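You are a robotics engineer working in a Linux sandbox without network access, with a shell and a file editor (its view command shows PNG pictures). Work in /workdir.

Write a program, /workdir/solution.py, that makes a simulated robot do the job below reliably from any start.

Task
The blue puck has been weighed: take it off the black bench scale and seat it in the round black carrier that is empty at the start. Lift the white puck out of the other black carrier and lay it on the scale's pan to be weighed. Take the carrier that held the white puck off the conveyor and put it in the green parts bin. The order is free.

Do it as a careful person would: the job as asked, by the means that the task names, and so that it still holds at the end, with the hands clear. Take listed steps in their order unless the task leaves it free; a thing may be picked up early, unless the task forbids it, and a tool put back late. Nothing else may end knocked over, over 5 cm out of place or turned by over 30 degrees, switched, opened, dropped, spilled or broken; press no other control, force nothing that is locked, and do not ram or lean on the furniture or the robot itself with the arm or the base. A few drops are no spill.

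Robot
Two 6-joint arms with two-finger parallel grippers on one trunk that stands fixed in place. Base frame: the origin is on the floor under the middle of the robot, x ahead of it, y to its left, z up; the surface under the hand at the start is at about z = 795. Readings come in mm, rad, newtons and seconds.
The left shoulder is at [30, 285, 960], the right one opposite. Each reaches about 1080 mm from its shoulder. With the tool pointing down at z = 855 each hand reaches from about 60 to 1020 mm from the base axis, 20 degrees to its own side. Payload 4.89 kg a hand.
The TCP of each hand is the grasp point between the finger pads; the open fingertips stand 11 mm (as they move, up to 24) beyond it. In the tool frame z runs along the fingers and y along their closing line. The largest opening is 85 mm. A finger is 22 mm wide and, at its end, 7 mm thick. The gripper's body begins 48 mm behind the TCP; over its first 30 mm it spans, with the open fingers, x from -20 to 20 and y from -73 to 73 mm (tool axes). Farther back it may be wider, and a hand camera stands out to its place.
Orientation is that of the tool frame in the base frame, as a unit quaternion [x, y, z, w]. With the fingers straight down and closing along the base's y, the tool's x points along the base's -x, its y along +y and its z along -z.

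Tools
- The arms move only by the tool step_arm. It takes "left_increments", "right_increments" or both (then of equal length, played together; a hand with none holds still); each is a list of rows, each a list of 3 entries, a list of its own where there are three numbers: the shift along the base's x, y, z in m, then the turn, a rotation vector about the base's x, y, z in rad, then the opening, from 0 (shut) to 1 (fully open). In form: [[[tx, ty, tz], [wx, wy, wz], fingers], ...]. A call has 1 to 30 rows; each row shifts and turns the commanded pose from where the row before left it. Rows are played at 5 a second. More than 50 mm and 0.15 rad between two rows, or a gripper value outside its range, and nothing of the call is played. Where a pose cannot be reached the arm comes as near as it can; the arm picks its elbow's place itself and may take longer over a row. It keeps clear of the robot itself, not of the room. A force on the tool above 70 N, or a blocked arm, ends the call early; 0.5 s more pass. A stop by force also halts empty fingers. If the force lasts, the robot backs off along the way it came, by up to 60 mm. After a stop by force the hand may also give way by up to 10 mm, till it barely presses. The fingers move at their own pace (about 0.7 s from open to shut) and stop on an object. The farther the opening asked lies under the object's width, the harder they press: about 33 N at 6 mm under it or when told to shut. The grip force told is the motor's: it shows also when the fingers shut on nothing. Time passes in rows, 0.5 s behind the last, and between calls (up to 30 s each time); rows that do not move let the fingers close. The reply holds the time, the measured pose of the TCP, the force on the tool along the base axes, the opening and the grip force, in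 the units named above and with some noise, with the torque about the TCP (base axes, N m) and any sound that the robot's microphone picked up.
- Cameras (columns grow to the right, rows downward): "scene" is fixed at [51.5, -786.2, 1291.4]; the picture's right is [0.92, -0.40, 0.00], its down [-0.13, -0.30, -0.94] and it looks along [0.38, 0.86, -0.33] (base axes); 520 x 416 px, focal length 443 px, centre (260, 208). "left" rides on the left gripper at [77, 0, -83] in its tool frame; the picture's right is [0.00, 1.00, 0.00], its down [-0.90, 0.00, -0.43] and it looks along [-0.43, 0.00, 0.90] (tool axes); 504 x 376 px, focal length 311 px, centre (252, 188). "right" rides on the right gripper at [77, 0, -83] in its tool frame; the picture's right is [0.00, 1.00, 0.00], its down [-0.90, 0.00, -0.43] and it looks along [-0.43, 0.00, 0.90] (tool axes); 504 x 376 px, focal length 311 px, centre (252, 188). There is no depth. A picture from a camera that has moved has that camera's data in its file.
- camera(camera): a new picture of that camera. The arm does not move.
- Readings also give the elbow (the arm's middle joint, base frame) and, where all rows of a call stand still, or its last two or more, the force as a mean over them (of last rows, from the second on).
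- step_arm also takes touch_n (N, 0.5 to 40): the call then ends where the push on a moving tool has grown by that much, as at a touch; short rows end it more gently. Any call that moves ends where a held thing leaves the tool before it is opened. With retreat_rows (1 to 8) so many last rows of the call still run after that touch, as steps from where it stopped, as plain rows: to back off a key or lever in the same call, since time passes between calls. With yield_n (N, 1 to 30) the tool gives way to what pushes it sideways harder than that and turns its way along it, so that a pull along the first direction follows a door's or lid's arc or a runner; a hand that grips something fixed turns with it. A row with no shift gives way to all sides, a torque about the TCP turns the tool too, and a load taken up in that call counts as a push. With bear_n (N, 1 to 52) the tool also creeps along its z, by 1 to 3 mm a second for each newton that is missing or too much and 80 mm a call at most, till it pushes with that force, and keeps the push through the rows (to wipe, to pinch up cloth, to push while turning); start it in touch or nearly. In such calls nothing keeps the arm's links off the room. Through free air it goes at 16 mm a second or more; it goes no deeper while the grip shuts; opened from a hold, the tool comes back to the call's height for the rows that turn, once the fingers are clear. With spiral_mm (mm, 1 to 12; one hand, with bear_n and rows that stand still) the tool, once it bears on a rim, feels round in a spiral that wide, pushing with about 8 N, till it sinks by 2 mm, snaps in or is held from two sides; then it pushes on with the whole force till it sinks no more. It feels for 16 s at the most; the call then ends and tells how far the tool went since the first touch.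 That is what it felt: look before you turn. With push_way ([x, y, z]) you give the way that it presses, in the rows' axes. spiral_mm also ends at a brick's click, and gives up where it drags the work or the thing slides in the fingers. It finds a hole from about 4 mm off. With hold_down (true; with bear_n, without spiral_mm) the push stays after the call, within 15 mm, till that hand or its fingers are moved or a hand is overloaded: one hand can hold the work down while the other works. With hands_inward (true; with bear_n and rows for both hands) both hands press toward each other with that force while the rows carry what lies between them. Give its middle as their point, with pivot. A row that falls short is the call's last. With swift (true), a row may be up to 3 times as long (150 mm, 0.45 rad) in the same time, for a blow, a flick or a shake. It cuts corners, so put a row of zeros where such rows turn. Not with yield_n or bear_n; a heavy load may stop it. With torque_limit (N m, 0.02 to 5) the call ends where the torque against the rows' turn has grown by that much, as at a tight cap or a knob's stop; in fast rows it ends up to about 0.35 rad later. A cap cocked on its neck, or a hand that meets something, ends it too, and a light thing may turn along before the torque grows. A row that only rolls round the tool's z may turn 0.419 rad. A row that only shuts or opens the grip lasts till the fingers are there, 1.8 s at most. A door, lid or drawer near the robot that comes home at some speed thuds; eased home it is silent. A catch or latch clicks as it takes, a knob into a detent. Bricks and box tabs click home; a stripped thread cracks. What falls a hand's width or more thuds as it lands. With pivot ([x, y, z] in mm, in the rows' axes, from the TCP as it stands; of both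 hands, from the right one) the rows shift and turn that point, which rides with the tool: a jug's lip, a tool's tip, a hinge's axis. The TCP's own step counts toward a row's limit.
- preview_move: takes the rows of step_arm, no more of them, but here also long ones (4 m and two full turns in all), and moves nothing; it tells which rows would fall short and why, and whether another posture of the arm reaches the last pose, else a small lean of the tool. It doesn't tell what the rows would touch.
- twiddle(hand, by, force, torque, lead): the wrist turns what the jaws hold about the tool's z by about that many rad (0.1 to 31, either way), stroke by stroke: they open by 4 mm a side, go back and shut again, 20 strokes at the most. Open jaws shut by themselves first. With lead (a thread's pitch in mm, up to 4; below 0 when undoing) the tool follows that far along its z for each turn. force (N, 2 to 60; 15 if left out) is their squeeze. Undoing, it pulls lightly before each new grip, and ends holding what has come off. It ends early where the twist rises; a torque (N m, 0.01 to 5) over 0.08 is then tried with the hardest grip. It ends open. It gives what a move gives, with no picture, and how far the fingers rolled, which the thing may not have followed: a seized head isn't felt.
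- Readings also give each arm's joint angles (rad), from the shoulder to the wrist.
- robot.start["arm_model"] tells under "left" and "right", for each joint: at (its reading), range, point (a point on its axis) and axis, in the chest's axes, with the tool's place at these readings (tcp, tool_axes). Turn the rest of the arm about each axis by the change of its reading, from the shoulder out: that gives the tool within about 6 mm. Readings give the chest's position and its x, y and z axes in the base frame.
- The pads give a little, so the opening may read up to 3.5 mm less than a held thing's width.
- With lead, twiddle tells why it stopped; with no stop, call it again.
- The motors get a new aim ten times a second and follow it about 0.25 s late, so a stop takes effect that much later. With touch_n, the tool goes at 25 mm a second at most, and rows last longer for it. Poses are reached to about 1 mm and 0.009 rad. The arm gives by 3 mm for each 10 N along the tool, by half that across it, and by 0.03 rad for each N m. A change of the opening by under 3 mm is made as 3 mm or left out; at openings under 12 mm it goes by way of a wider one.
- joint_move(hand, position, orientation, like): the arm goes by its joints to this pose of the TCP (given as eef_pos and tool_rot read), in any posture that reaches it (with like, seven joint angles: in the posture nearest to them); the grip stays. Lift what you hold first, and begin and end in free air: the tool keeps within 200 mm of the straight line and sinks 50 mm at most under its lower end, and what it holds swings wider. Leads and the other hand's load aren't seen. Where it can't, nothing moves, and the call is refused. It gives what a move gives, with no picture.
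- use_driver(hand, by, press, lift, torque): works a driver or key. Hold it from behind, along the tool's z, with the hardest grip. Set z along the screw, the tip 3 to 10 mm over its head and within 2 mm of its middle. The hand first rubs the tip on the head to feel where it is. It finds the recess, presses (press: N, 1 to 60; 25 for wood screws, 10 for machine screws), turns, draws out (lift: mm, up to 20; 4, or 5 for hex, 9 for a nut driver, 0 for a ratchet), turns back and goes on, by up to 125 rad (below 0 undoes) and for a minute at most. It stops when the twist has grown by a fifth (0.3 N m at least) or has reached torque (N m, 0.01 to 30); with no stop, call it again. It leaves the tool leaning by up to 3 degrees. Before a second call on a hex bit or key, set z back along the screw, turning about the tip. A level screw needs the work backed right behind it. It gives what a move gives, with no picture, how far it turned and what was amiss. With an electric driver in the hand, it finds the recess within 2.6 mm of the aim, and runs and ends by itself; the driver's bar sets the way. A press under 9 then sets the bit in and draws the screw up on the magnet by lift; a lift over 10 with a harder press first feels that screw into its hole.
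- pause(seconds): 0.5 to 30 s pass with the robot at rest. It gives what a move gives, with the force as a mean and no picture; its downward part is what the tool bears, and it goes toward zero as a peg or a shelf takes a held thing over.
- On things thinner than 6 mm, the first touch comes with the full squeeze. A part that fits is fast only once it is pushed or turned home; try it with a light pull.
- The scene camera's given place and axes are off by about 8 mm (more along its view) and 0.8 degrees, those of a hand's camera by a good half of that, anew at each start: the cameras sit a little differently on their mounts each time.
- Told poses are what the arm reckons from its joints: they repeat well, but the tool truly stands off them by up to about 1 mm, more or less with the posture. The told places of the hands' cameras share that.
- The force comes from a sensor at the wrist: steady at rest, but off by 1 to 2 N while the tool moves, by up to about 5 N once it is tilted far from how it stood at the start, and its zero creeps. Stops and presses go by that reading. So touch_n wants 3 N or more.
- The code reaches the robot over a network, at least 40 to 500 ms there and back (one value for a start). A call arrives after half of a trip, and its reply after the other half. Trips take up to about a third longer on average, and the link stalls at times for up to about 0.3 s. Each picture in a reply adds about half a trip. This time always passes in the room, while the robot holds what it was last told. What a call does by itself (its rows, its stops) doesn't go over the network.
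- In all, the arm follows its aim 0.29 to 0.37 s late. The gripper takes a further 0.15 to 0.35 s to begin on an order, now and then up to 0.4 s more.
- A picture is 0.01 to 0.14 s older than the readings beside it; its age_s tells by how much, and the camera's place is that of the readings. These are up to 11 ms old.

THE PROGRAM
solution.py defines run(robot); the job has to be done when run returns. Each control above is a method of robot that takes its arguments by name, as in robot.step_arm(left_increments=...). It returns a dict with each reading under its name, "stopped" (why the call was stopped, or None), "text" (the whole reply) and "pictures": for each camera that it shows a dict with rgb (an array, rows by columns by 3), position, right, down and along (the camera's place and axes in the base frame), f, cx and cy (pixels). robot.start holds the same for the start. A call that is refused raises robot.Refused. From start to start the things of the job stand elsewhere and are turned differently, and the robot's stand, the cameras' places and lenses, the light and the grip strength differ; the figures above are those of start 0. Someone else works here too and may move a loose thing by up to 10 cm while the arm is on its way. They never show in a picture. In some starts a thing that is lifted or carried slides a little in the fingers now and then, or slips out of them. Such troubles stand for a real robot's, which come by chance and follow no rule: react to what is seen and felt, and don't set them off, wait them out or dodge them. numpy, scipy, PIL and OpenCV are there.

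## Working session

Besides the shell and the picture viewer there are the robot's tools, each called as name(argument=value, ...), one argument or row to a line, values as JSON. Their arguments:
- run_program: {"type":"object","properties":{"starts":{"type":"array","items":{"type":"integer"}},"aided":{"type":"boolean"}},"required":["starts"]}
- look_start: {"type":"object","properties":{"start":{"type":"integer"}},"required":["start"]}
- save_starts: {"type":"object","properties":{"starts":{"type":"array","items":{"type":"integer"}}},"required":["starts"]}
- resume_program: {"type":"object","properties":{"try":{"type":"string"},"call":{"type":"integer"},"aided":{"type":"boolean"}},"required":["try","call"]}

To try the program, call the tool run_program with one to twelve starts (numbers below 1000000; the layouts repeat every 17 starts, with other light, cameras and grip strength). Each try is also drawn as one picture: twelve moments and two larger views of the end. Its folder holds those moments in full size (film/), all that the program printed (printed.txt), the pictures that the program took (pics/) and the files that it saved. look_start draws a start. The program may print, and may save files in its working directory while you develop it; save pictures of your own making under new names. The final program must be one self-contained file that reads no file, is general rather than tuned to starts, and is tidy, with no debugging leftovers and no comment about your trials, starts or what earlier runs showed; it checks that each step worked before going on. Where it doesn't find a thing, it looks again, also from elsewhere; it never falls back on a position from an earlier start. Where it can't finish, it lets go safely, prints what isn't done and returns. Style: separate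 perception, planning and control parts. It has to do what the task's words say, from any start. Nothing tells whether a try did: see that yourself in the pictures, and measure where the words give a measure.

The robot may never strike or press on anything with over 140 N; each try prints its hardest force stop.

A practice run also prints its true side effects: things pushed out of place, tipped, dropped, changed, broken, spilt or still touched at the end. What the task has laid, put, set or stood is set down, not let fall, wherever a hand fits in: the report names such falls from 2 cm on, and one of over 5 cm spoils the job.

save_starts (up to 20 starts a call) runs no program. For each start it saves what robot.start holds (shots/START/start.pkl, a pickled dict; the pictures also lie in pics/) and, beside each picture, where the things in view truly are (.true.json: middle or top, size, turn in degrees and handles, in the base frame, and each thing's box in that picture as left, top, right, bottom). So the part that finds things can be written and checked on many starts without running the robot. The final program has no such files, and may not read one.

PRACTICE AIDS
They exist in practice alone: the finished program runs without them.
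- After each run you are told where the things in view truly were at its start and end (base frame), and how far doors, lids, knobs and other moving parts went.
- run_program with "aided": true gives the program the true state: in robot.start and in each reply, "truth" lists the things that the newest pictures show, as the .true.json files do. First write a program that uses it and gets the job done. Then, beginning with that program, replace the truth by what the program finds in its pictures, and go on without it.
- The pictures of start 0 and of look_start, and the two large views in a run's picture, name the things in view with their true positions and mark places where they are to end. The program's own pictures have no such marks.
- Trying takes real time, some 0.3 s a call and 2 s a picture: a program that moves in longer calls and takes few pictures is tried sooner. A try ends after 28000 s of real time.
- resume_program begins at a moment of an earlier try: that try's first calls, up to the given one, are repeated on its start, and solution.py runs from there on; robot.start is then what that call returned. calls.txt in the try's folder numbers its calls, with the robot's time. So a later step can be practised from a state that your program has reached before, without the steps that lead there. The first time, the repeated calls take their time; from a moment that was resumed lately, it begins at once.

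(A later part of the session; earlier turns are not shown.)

```bash
cd /workdir; ls; ls dev; wc -l src/*.py; cat build.sh
```

```text
__pycache__
build.sh
dev
log.txt
pics
runs
shots
solution.py
src
start0
aided1.py
b_106.txt
b_109.txt
b_139.txt
b_49.txt
b_78.txt
b_drag.txt
b_flip.txt
b_s0.txt
b_s1.txt
b_s4.txt
base.py
brief.py
bs.py
c.py
cal.py
calmounts.pkl
collect.py
det.py
drops.py
e1.py
e2.py
e3.py
e4.py
e5.py
e6.py
ed.py
exp_drop.py
exp_flip.py
exp_gate.py
exp_stand.py
exp_stress.py
f.py
feas.py
fing.py
fing2.py
flip_lib.py
geom.py
held.py
ims.pkl
ims.py
layouts.py
lg.py
lg.sh
lib.py
log.txt
m_a1.png
m_a2.png
m_b1.png
m_b2.png
m_c1.png
m_c2.png
mont.py
mounts.pkl
moves.py
mp.py
ov.py
overview.py
reg.py
res.sh
rf.sh
sc.py
sc2.py
show.py
slips.py
sol_feas.py
sol_keep.py
src_v1
src_v10a
src_v10b
src_v11a
src_v11b
src_v2
src_v3
src_v4
src_v5
src_v6
src_v7
src_v8a
src_v8b
src_v9a
stand.pkl
sum.py
t1.py
t10.py
t11.py
t12.py
t13.py
t14.py
t15.py
t2.py
t20.py
t21.py
t22.py
t23.py
t24.py
t25.py
t26.py
t27.py
t28.py
t29.py
t3.py
t30.py
t31.py
t32.py
t33.py
t34.py
t35.py
t36.py
t37.py
t4.py
t5.py
t6.py
t7.py
t8.py
t9.py
top.py
tri.py
truemount.py
unused.py
vp.py
wrap.py
z.png
z.py
  242 src/0_head.py
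  486 src/1_perception.py
  158 src/2_room.py
  417 src/3_planning.py
  174 src/4_control.py
  411 src/5_job.py
 1888 total
#!/bin/sh
# build.sh [dev]: concatenates src into solution.py
cd /workdir && cat src/[0-8]*.py > solution.py && if [ "$1" = dev ]; then cat dev/wrap.py >> solution.py; fi && python3 -m py_compile solution.py && wc -l solution.py
```

```bash
cd /workdir; cat src/0_head.py; cat src/5_job.py
```

```text
"""Seat the blue puck, lay the white puck on the scale, and bin the carrier that held it.

Lengths are in mm and angles in rad, in the robot's base frame unless a name says otherwise.
The parts are: dimensions and geometry, perception, planning, control, and the job itself.
"""
from dataclasses import dataclass, replace
from functools import cached_property, lru_cache, partial
from itertools import combinations, islice, product
from typing import Callable

import cv2
import numpy as np
from scipy.optimize import minimize
from scipy.sparse.csgraph import dijkstra
from scipy.spatial.transform import Rotation

# ======================================================================================
# Dimensions and geometry
# ======================================================================================

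TABLE_Z, BELT_Z = 795.0, 945.0
UP = np.array([0.0, 0.0, 1.0])

RECESS_DEPTH = 5.0                           # of the hollow in a carrier that takes a puck
SCALE_LENGTH, SCALE_WIDTH, SCALE_HEIGHT = 220.0, 170.0, 18.0
PAN_OFFSET, PAN_HALF_WIDTH = 18.0, 70.0      # the pan's middle lies away from the display
DISPLAY_OFFSET, DISPLAY_SIZE = 86.0, (24.5, 60.5)
TARE_BUTTON = ((-96, -76), (-65, -45), (0, 0))
BIN_LENGTH, BIN_WIDTH, BIN_HEIGHT = 235.0, 150.0, 125.0
BIN_WALL, BIN_FLOOR, BIN_FRONT_HEIGHT = 7.0, 4.0, 65.0

# The station, as x, y and z ranges from the spot on the table under the carrier's stopping place.
CONVEYOR_PARTS = [((-110, 500), (-900, 900), (97, 150)),     # belts and frame
                  ((-118, 500), (-320, -90), (97, 150)),     # the cross belt's end
                  ((-114, 500), (68, 900), (0, 150)),        # left leg
                  ((-112, 500), (-900, -265), (0, 150)),     # right leg
                  ((-152, 0), (175, 450), (0, 130)),         # motor cover
                  ((-142, 200), (-900, -415), (0, 105)),     # control panel
                  ((50, 500), (-115, -62), (150, 198)),      # guide rail
                  ((115, 500), (-115, 900), (150, 230))]     # fittings behind the belt
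PITFALLS = [((-106, -104), (-900, 900), (0, 0)),             # the belt's edge
            ((-152, 0), (110, 900), (0, 0)),                 # left leg and motor cover
            ((-900, 0), (285, 900), (0, 0))]                 # the table's end
OVER_THE_LEG = [(-55, 122, 0), (-180, 122, 0)]               # a way across the belt's edge
TABLE_AREA = ((-530, -160), (-500, 210))     # where a disc lies well within the table's edges
PLACE_SPACING = 25.0
BELT_FRONT, FRAME_FRONT = -80.0, -122.0      # x up to which the belt surely bears, and may overhang
TABLE_FRONT, TABLE_END = -565.0, 285.0       # x and y up to which the table surely bears

FULL_OPENING = 85.0
PAD_HALF_WIDTH, PAD_THICKNESS = 11.0, 7.0
ARM_AXIS = (60.0, 420.0)                     # x and sideways distance of the upright axis of each arm
WRIST_BACK, WRIST_INSET = 242.0, 134.0       # the wrist lies behind the TCP, inside the arm's plane
WRIST_LINKS = [((-60, 155), (-55, 55), (-55, 55)), ((45, 155), (55, 205), (-55, 55))]   # with a margin
SHOULDER = ((-210, 0), (-55, 55), (895, 960))                # out of the arm's plane, along it, and up


@dataclass(frozen=True)
class Kind:
    """A sort of round thing, and the picture channel in which it stands out."""
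    name: str
    radius: float
    height: float
    channel: str


BLUE_PUCK = Kind("blue puck", 38.0, 19.0, "blueness")
WHITE_PUCK = Kind("white puck", 38.0, 19.0, "brightness")
CARRIER = Kind("carrier", 50.0, 13.0, "darkness")


@dataclass(frozen=True)
class Pose:
    """A frame: its origin, and its axes as the columns of a matrix."""
    origin: np.ndarray
    axes: np.ndarray

    @property
    def yaw(self):
        return bearing(self.axes[:, 0])

    def to_outer(self, points):
        return np.asarray(points) @ self.axes.T + self.origin

    def to_inner(self, points):
        return (np.asarray(points) - self.origin) @ self.axes

    def __matmul__(self, inner):
        return Pose(self.to_outer(inner.origin), self.axes @ inner.axes)

    def inverse(self):
        return Pose(-self.origin @ self.axes, self.axes.T)

    def shifted(self, shift):
        return Pose(self.origin + shift, self.axes)

    def advanced(self, length):
        return self.shifted(length * self.axes[:, 2])

    def at_height(self, z):
        return self.shifted(UP * (z - self.origin[2]))


@dataclass(frozen=True)
class Disc:
    """A puck or carrier.

    support is the share of its outline that a picture bore out.
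    """
    kind: Kind
    centre: np.ndarray
    normal: np.ndarray
    support: float = 0.0

    @property
    def tilt(self):
        return float(np.arccos(min(1.0, abs(self.normal[2]))))

    @property
    def stands(self):
        return self.tilt > np.pi / 4

    @property
    def lowest(self):
        return (self.centre[2] - self.kind.height / 2 * np.cos(self.tilt)
                - self.kind.radius * np.sin(self.tilt))

    @property
    def is_on_table(self):
        return self.lowest < TABLE_Z + 6

    @property
    def foot(self):
        """The spot on the table under its middle."""
        return np.array([*self.centre[:2], TABLE_Z])

    @property
    def top(self):
        return self.centre + self.normal * self.kind.height / 2

    @property
    def corners(self):
        return np.vstack([self.circle(self.kind.radius, side * self.kind.height / 2) for side in (-1, 1)])

    def distance(self, points):
        axial = (points - self.centre) @ self.normal
        radial = np.linalg.norm(points - self.centre - axial[..., None] * self.normal, axis=-1)
        return outside(np.stack([radial - self.kind.radius, abs(axial) - self.kind.height / 2], -1))

    def is_near(self, other):
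        return (np.linalg.norm(self.centre - other.centre) < 8
                and np.linalg.norm(self.normal - other.normal) < 0.1)

    def carried_by(self, pose):
        return replace(self, centre=pose.to_outer(self.centre), normal=pose.axes @ self.normal)

    def laid_on(self, foot):
        return Disc(self.kind, foot + self.kind.height / 2 * UP, UP)

    def circle(self, radius, lift, count=72):
        """Points of a circle about the disc's axis, lift above its middle."""
        angles = np.arange(count) * 2 * np.pi / count
        flat = np.column_stack([radius * np.cos(angles), radius * np.sin(angles),
                                np.full(count, lift)])
        return flat @ turn_between(UP, self.normal).T + self.centre


@dataclass(frozen=True)
class Block:
    """A box, given by its x, y and z ranges in a frame."""
    frame: Pose
    ranges: tuple

    @property
    def corners(self):
        return self.frame.to_outer(box_corners(*self.ranges))

    def distance(self, points):
        low, high = np.transpose(self.ranges)
        inner = self.frame.to_inner(points)
        return outside(np.maximum(low - inner, inner - high))


def outside(gaps):
    """The distance to a body from the gaps along its axes; below zero inside it."""
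    return np.linalg.norm(np.maximum(gaps, 0), axis=-1) + np.minimum(gaps.max(axis=-1), 0)


def turn(vector):
    return Rotation.from_rotvec(vector).as_matrix()


def turn_vector(matrix):
    return Rotation.from_matrix(matrix).as_rotvec()


def turn_between(source, target):
    """The least turn that takes one unit vector to another."""
    axis = np.cross(source, target)
    sine = np.linalg.norm(axis)
    return np.eye(3) if sine < 1e-9 else turn(axis / sine * np.arctan2(sine, source @ target))


def unit(vectors):
    return vectors / np.maximum(np.linalg.norm(vectors, axis=-1, keepdims=True), 1e-9)


def heading(angle):
    return np.array([np.cos(angle), np.sin(angle), 0.0])


def bearing(vector):
    return float(np.arctan2(vector[1], vector[0]))


def flat_distance(a, b):
    return float(np.linalg.norm((a - b)[:2]))


def on_table(x, y, yaw):
    return Pose(np.array([x, y, TABLE_Z]), turn(UP * yaw))


def box_corners(xs, ys, zs):
    return np.array([[x, y, z] for x in xs for y in ys for z in zs], float)


def box_edges(xs, ys, zs, spacing):
    """Points along a box's edges, at most spacing apart."""
    return np.vstack([np.linspace(a, b, int(np.linalg.norm(b - a) // spacing) + 2)
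                      for a, b in combinations(box_corners(xs, ys, zs), 2) if np.sum(a != b) == 1])


def fingertip_reach(opening):
    """How far the fingertips stand beyond the TCP: they swing on 57.5 mm links."""
    return float(np.sqrt(57.5 ** 2 - (opening / 2 - 5.5) ** 2) - 33.0)


def fingertip(side, opening):
    """The middle of a finger's inner tip edge, in the tool frame."""
    return np.array([0.0, side * opening / 2, fingertip_reach(opening)])


# ======================================================================================
# The job
# ======================================================================================

ROUNDS, ATTEMPTS, APPROACHES, DRAGS = 3, 8, 5, 10
SEAT_NUDGES = [np.zeros(3)] * 3 + [2.2 * heading(angle) for angle in np.radians([0, 120, 240, 60, 180, 300])]
FAR_LOOK, BELT_LOOK = 480.0, 380.0
CLOSE_LOOK = {BLUE: 170.0, WHITE: 290.0, SEAT: 250.0, SPARE: 290.0, SCALE: 380.0, BIN: 430.0}
BENCH_PLACES = [np.array([x, y, TABLE_Z]) for x, y in
                [(420, -220), (400, 270), (620, 50), (280, -350), (620, -400), (620, 400), (280, 50),
                 (300, 480), (450, -620)]]
BELT_PLACES = [np.array([x, y, BELT_Z]) for x, y in [(830, 160), (830, -120), (830, 420)]]


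class Impasse(Setback):
    """A setback after which the same step would fail in the same way."""


class Job:
    """Ties perception, planning and control together; one arm works while the other is parked."""

    def __init__(self, robot):
        self.robot = robot
        self.left, self.right = Arm(robot, "left"), Arm(robot, "right")
        self.room = Room()
        self.parked = set()
        self.spare_is_upside_down = False
        self.picks = 0

    # ---- Getting about ----------------------------------------------------------------

    def other(self, arm):
        return self.right if arm is self.left else self.left

    def arms_for(self, name, place):
        """Both arms, first the one that suits this thing at this place."""
        boundary = 130 if name in (BLUE, SEAT) else -200
        return (self.left, self.right) if place[1] > boundary else (self.right, self.left)

    def routes(self, arm, goal, terrain):
        """Routes to the goal for the hand and what it holds; the best first."""
        if arm.load is None:
            yield plan_route(arm.pose, goal, arm.outline, terrain)
            return
        carries = partial(plan_carries, goal=goal, outline=arm.outline, load=arm.load, terrain=terrain,
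                          loose_things=self.room.loose_things([arm.load_name]), pitfalls=self.room.pitfalls())
        lead = way_off_belt(self.room, arm.pose, arm.load)
        if lead and not any(terrain.covers(arm.outline(pose)) for pose in lead):
            yield from (lead + route for route in carries(lead[-1]))
        yield from carries(arm.pose)

    def find_way(self, arm, poses, back=0.0, rise=0.0, onward=lift_off):
        """The first pose from which the hand can also go its way onward, with a route to it; or None.

        The route stops short of the pose: by back along the fingers, and by rise above.
        """
        terrain = Terrain(self.room.obstacles(without=[] if arm.load is None else [arm.load_name]))

        def arm_is_clear(pose):
            return not any(terrain.covers(link_points(step, arm.side)) for step in (pose, *onward(pose)))

        for pose in islice(filter(arm_is_clear, poses), 16):
            goal = pose.advanced(-back).shifted(rise * UP)
            if terrain.covers(arm.outline(goal)):
                continue
            for route in self.routes(arm, goal, terrain):
                if arm.reaches([*route, pose, *onward(pose)]):
                    return pose, route
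        return None

    def travel(self, arm, poses, **manner):
        """Go the way that find_way gives in this manner; returns the pose that it leads to, or None."""
        depth = self.room.depth_under_conveyor(arm.pose.to_outer(arm.body()))
        if depth > 0:
            arm.move(arm.pose.shifted(-depth * heading(0)), step=15)
        if (way := self.find_way(arm, poses, **manner)) is None:
            return None
        pose, route = way
        self.parked.discard(arm)
        arm.move(*route)
        return pose

    def use(self, arm):
        """The arm, once the other one has made way."""
        self.park(self.other(arm))
        return arm

    def park(self, arm):
        """Take the arm to its own side, with its camera on the scale."""
        if arm not in self.parked and SCALE in self.room.things:
            if self.travel(arm, side_poses(self.room.place_of(SCALE), arm.side, arm.mount)) is None:
                raise Impasse(f"the {arm.name} hand cannot make way")
            self.parked.add(arm)

    # ---- Looking ----------------------------------------------------------------------

    def look_at(self, name, target, distance):
        """A view of the place where a thing may be, or None if no hand gets there."""
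        open_side = self.room.open_side(name, target)
        for arm in self.arms_for(name, target):
            poses = rank_poses(look_poses(target, distance, arm.mount, open_side), body_points(FULL_OPENING),
                               self.room.obstacles())
            if self.travel(self.use(arm), poses) is not None:
                if arm.opening_asked < FULL_OPENING:
                    arm.set_opening(FULL_OPENING)
                return arm.look()
        return None

    def locate(self, name):
        """Find a thing, first where it is expected; returns a close view of it."""
        room, close = self.room, CLOSE_LOOK[name]
        places = BENCH_PLACES + room.hiding_places(name) + (BELT_PLACES if name in (WHITE, SPARE) else [])
        looks = []
        if name in room.things:
            expected = room.place_of(name)
            places = sorted(places, key=lambda place: np.linalg.norm(place - expected))
            looks = [(expected, close), (expected, FAR_LOOK)]
        elif name == WHITE:
            places = BELT_PLACES
        looks += [(place, FAR_LOOK if place[2] < BELT_Z else BELT_LOOK) for place in places]
        for target, distance in looks:
            for _ in range(3):
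                view = self.look_at(name, target, distance)
                if view is None or not room.spot(view, name):
                    break
                if distance == close and flat_distance(room.place_of(name), target) < 45:
                    return view
                target, distance = room.place_of(name), close
        raise Impasse(f"the {name} is nowhere to be seen")

    def watch_scale(self, arm):
        """Let a parked arm find the scale, from elsewhere if need be; returns whether it did."""
        others = iter(side_poses(self.room.place_of(SCALE), arm.side, arm.mount)[1:])
        while not self.room.spot(arm.look(), SCALE):
            if self.travel(arm, others) is None:
                return False
        return True

    def survey(self):
        """Get to know where everything stands, from afar where that is enough."""
        for place, names in zip(BENCH_PLACES, [(BLUE, SEAT, SCALE), (BIN,)]):
            view = self.look_at(names[0], place, FAR_LOOK)
            for name in names if view else ():
                self.room.spot(view, name)
        for name in (SCALE, BIN, WHITE, SEAT):
            if name == BIN or name not in self.room.things:
                self.locate(name)

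    # ---- Picking up and setting down --------------------------------------------------

    def hover_over(self, name, plan, opening, onward):
        """Bring a hand with this opening over a pose of the plan at a disc; returns arm and pose, or None."""
        disc = self.room.things[name]
        poses = plan(self.room, name, disc)
        for arm in self.arms_for(name, disc.centre) if poses else ():
            if arm.opening_asked != opening:
                arm.set_opening(opening)
            pose = self.travel(self.use(arm), poses, back=HOVER, onward=onward)
            if pose is not None:
                return arm, pose
        return None

    def draw_out(self, name, plan, onward, bad_places):
        """Topple a disc that stands, or slide one that lies toward a place where a hand gets at it.

        Returns whether that could be tried.
        """
        room = self.room
        if room.things[name].stands:
            self.locate(name)
        disc = room.things[name]
        shifts = ways_down(disc, room.obstacles(without=[name])) if disc.stands else (
            shift for shift, place, poses in ways_out(room, name, plan, bad_places)
            if self.find_way(self.use(self.arms_for(name, place)[0]), poses, back=HOVER, onward=onward))
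        for shift in islice(shifts, APPROACHES):
            if hovering := self.hover_over(name, partial(free_drags, shift), 0.0, partial(dragging, shift)):
                arm, touch = hovering
                arm.rest_on(touch)
                (arm.topple if disc.stands else arm.drag)(shift)
                room.note_push(name, shift)
                self.locate(name)
                return True
        return False

    def approach(self, name, plan, opening, onward=lift_off):
        """Hover over a disc until two looks agree on its place, making room first if need be.

        Returns the arm and the one of the plan's poses to which it is to come down.
        """
        room, confirmed, bad_places = self.room, False, []
        for _ in range(APPROACHES):
            while not (hovering := self.hover_over(name, plan, opening, onward)):
                bad_places.append(room.things[name].foot)
                if len(bad_places) > DRAGS or not self.draw_out(name, plan, onward, bad_places):
                    raise Impasse(f"no hand can get at the {name}")
            (arm, pose), expected = hovering, room.things[name]
            if room.spot(arm.look(), name) or confirmed:
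                if room.things[name].is_near(expected):
                    return arm, pose.shifted(room.things[name].centre - expected.centre)
            else:
                self.locate(name)
                confirmed = room.things[name].is_near(expected)
        raise Setback(f"the {name} does not stay where it was seen")

    def pick(self, name):
        """Take a disc up; returns the arm that holds it."""
        arm, grasp = self.approach(name, free_grasps, GRIPS[name].opening)
        self.picks += 1
        arm.take(name, self.room.things[name], GRIPS[name], grasp)
        arm.move(arm.pose.shifted(ROUTE_MARGIN * UP), step=10)
        return arm

    def pick_spare(self):
        """Take the carrier up. If the fingers find no recess, it is turned over before the next try."""
        if self.spare_is_upside_down:
            self.spare_is_upside_down = False
            self.turn_over(SPARE)
        try:
            return self.pick(SPARE)
        except Blocked:
            self.spare_is_upside_down = self.room.things[SPARE].is_on_table
            raise

    def turn_over(self, name):
        arm, touch = self.approach(name, free_overturns, FULL_OPENING, lambda pose: Overturn(pose).waypoints)
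        turning = Overturn(touch)
        arm.rest_on(touch)
        arm.overturn(turning)
        self.room.note_push(name, OVERTURN_LENGTH * turning.way)
        self.locate(name)

    def hover_to_set(self, arm, options, height):
        """Bring the held disc over the best of these setting poses; returns that pose."""
        obstacles = self.room.obstacles(without=[arm.load_name] + [SEAT] * (arm.load_name == BLUE))
        body = np.vstack([arm.body(), body_points(arm.grip.opening)])
        ranked = rank_poses([(pose.shifted(2 * UP), cost) for pose, cost in options], body, obstacles)
        pose = self.travel(arm, [pose.shifted(-2 * UP) for pose in ranked], rise=height)
        if pose is None:
            raise Setback(f"there is no room to set the {arm.load_name} down")
        return pose

    def set_down(self, arm, pose):
        """Lower the held disc until it rests at about this pose, and let go.

        A carrier, held off its middle, may turn in the fingers before it pushes back.
        """
        yields = arm.load.kind is CARRIER
        touched = arm.feel(pose.shifted((-4 if yields else -9) * UP), step=5)
        if not (touched or yields) or arm.pose.origin[2] > pose.origin[2] + 15:
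            raise Setback(f"the {arm.load_name} did not come to rest where it should")
        self.release(arm)

    def release(self, arm):
        """Let go of a disc that rests, and draw the fingers clear of it."""
        name = arm.load_name
        self.room.things[name] = arm.let_go(arm.grip.opening)
        self.room.fallen.discard(name)
        arm.move(arm.pose.shifted(HOVER * UP), step=15)

    def put_aside(self, arm):
        """Set the held disc down on a free part of the table, or else on what is under it."""
        try:
            obstacles = self.room.obstacles(without=[arm.load_name])
            options = table_settings(arm.load, arm.pose, self.room.table_places(), obstacles)
            self.set_down(arm, self.hover_to_set(arm, options, ROUTE_MARGIN))
        except Slipped:
            raise
        except Setback:
            arm.feel(arm.pose.shifted((TABLE_Z - 9 - arm.load.carried_by(arm.pose).lowest) * UP), step=5)
            self.release(arm)

    def recover(self, setback):
        """After a setback, leave both hands empty."""
        print(f"Setback: {setback}.")
        for arm in (self.left, self.right):
            try:
                if arm.load is not None and not isinstance(setback, Slipped):
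                    self.put_aside(arm)
                elif arm.load is not None:
                    self.room.note_fall(arm.load_name, arm.let_go(arm.load_width + 9))
                    self.robot.pause(seconds=1.0)
                elif arm not in self.parked:
                    if arm.opening_asked == 0:
                        arm.set_opening(arm.opening + 14)
                    arm.move(arm.pose.shifted(ROUTE_MARGIN * UP))
            except Slipped as slip:
                self.recover(slip)
            except Setback as trouble:
                print(f"Setback: {trouble}.")

    # ---- The three steps, each with its check -----------------------------------------

    def blue_is_seated(self):
        self.locate(SEAT)
        view = self.locate(BLUE)
        puck, seat = self.room.things[BLUE], self.room.things[SEAT]
        return (flat_distance(puck.centre, seat.centre) < 20 and is_seated(view, puck, seat)
                and BLUE not in self.room.fallen)

    def seat_blue(self):
        room = self.room
        arm = self.pick(BLUE)
        for nudge in SEAT_NUDGES:
            expected = room.things[SEAT]
            options = level_settings(arm.load, expected.top - RECESS_DEPTH * UP, tool_yaw(arm.pose))
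            self.hover_to_set(arm, options, HOVER)
            if not room.spot(arm.look(), SEAT):
                raise Setback(f"the {SEAT} is not where it was")
            if room.things[SEAT].is_near(expected) and self.lower_into_seat(arm, nudge):
                return self.release(arm)
        raise Setback(f"the {BLUE} does not go into the carrier")

    def lower_into_seat(self, arm, nudge):
        """Lower the puck until it touches; returns whether it got down to the floor of the recess."""
        floor = self.room.things[SEAT].foot + (CARRIER.height - RECESS_DEPTH) * UP
        seated = setting_pose(arm.load, floor + nudge, tool_yaw(arm.pose))
        over_rim = seated.shifted((RECESS_DEPTH + 4) * UP)
        if not arm.feel(over_rim, step=5) and flat_distance(arm.pose.origin, over_rim.origin) > 0.3:
            arm.move(over_rim)
        return arm.feel(seated.shifted(-5 * UP)) and arm.pose.origin[2] < seated.origin[2] + 2.2

    def white_is_on_pan(self):
        self.locate(WHITE)
        if WHITE in self.room.fallen or is_on_conveyor(self.room.things[WHITE]):
            return False
        self.locate(SCALE)
        return self.room.lies_on_pan(self.room.things[WHITE])

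    def lay_white(self):
        room = self.room
        if BLUE in room.things and flat_distance(room.things[BLUE].centre, room.pan_middle()) < 100:
            raise Impasse("the pan is not free")
        arm = self.pick(WHITE)
        for _ in range(APPROACHES):
            expected = room.pan_middle()
            options = level_settings(arm.load, expected, tool_yaw(arm.pose))
            pose = self.hover_to_set(arm, options, ROUTE_MARGIN)
            if not self.watch_scale(self.other(arm)):
                raise Setback(f"the {SCALE} is not where it was")
            if flat_distance(room.pan_middle(), expected) < 14:
                arm.look()
                return self.set_down(arm, setting_pose(arm.load, expected, tool_yaw(pose)))
        raise Setback(f"the {SCALE} does not stay where it was seen")

    def spare_is_in_bin(self):
        try:
            self.locate(SPARE)
        except Impasse:
            if shows_black_in_bin(self.locate(BIN), self.room.things[BIN]):
                return True
            raise
        if is_on_conveyor(self.room.things[SPARE]):
            return False
        self.locate(BIN)
        return self.room.lies_in_bin(self.room.things[SPARE])

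    def bin_spare(self):
        room = self.room
        arm = self.pick_spare()
        for _ in range(APPROACHES):
            expected, load = room.things[BIN], arm.load
            options = bin_settings(load, expected, tool_yaw(arm.pose))
            pose = self.hover_to_set(arm, options, BIN_HEIGHT + ROUTE_MARGIN)
            if not room.spot(arm.look(), BIN):
                raise Setback(f"the {BIN} is not where it was")
            ends = [[BIN_LENGTH / 2, 0, 0], [-BIN_LENGTH / 2, 0, 0]]
            shift = abs(room.things[BIN].to_outer(ends) - expected.to_outer(ends)).max()
            if shift < 6 and arm.load.is_near(load):
                return self.set_down(arm, pose)
        raise Setback(f"the {BIN} does not stay where it was seen")

    # ---- The whole --------------------------------------------------------------------

    def see_through(self, check, act):
        """Act until the check holds; returns whether it does."""
        for attempt in range(ATTEMPTS + 1):
            try:
                if check():
                    return True
                if attempt < ATTEMPTS:
                    act()
            except Setback as setback:
                self.recover(setback)
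                if isinstance(setback, Impasse):
                    break
        return False

    def work(self):
        """Do the steps, then go over them again until a round needs no work. Returns what is undone."""
        steps = {"seating the blue puck in the carrier": (self.blue_is_seated, self.seat_blue),
                 "laying the white puck on the scale's pan": (self.white_is_on_pan, self.lay_white),
                 "putting the conveyor's carrier in the bin": (self.spare_is_in_bin, self.bin_spare)}
        undone = list(steps)
        try:
            self.survey()
            for _ in range(ROUNDS):
                picks = self.picks
                undone = [title for title, step in steps.items() if not self.see_through(*step)]
                if self.picks == picks:
                    break
            for arm in (self.left, self.right):
                self.park(arm)
        except Setback as setback:
            self.recover(setback)
        return undone


def run(robot):
    undone = Job(robot).work()
    print("Not done: " + "; ".join(undone) + "." if undone else "All three steps are done.")
```

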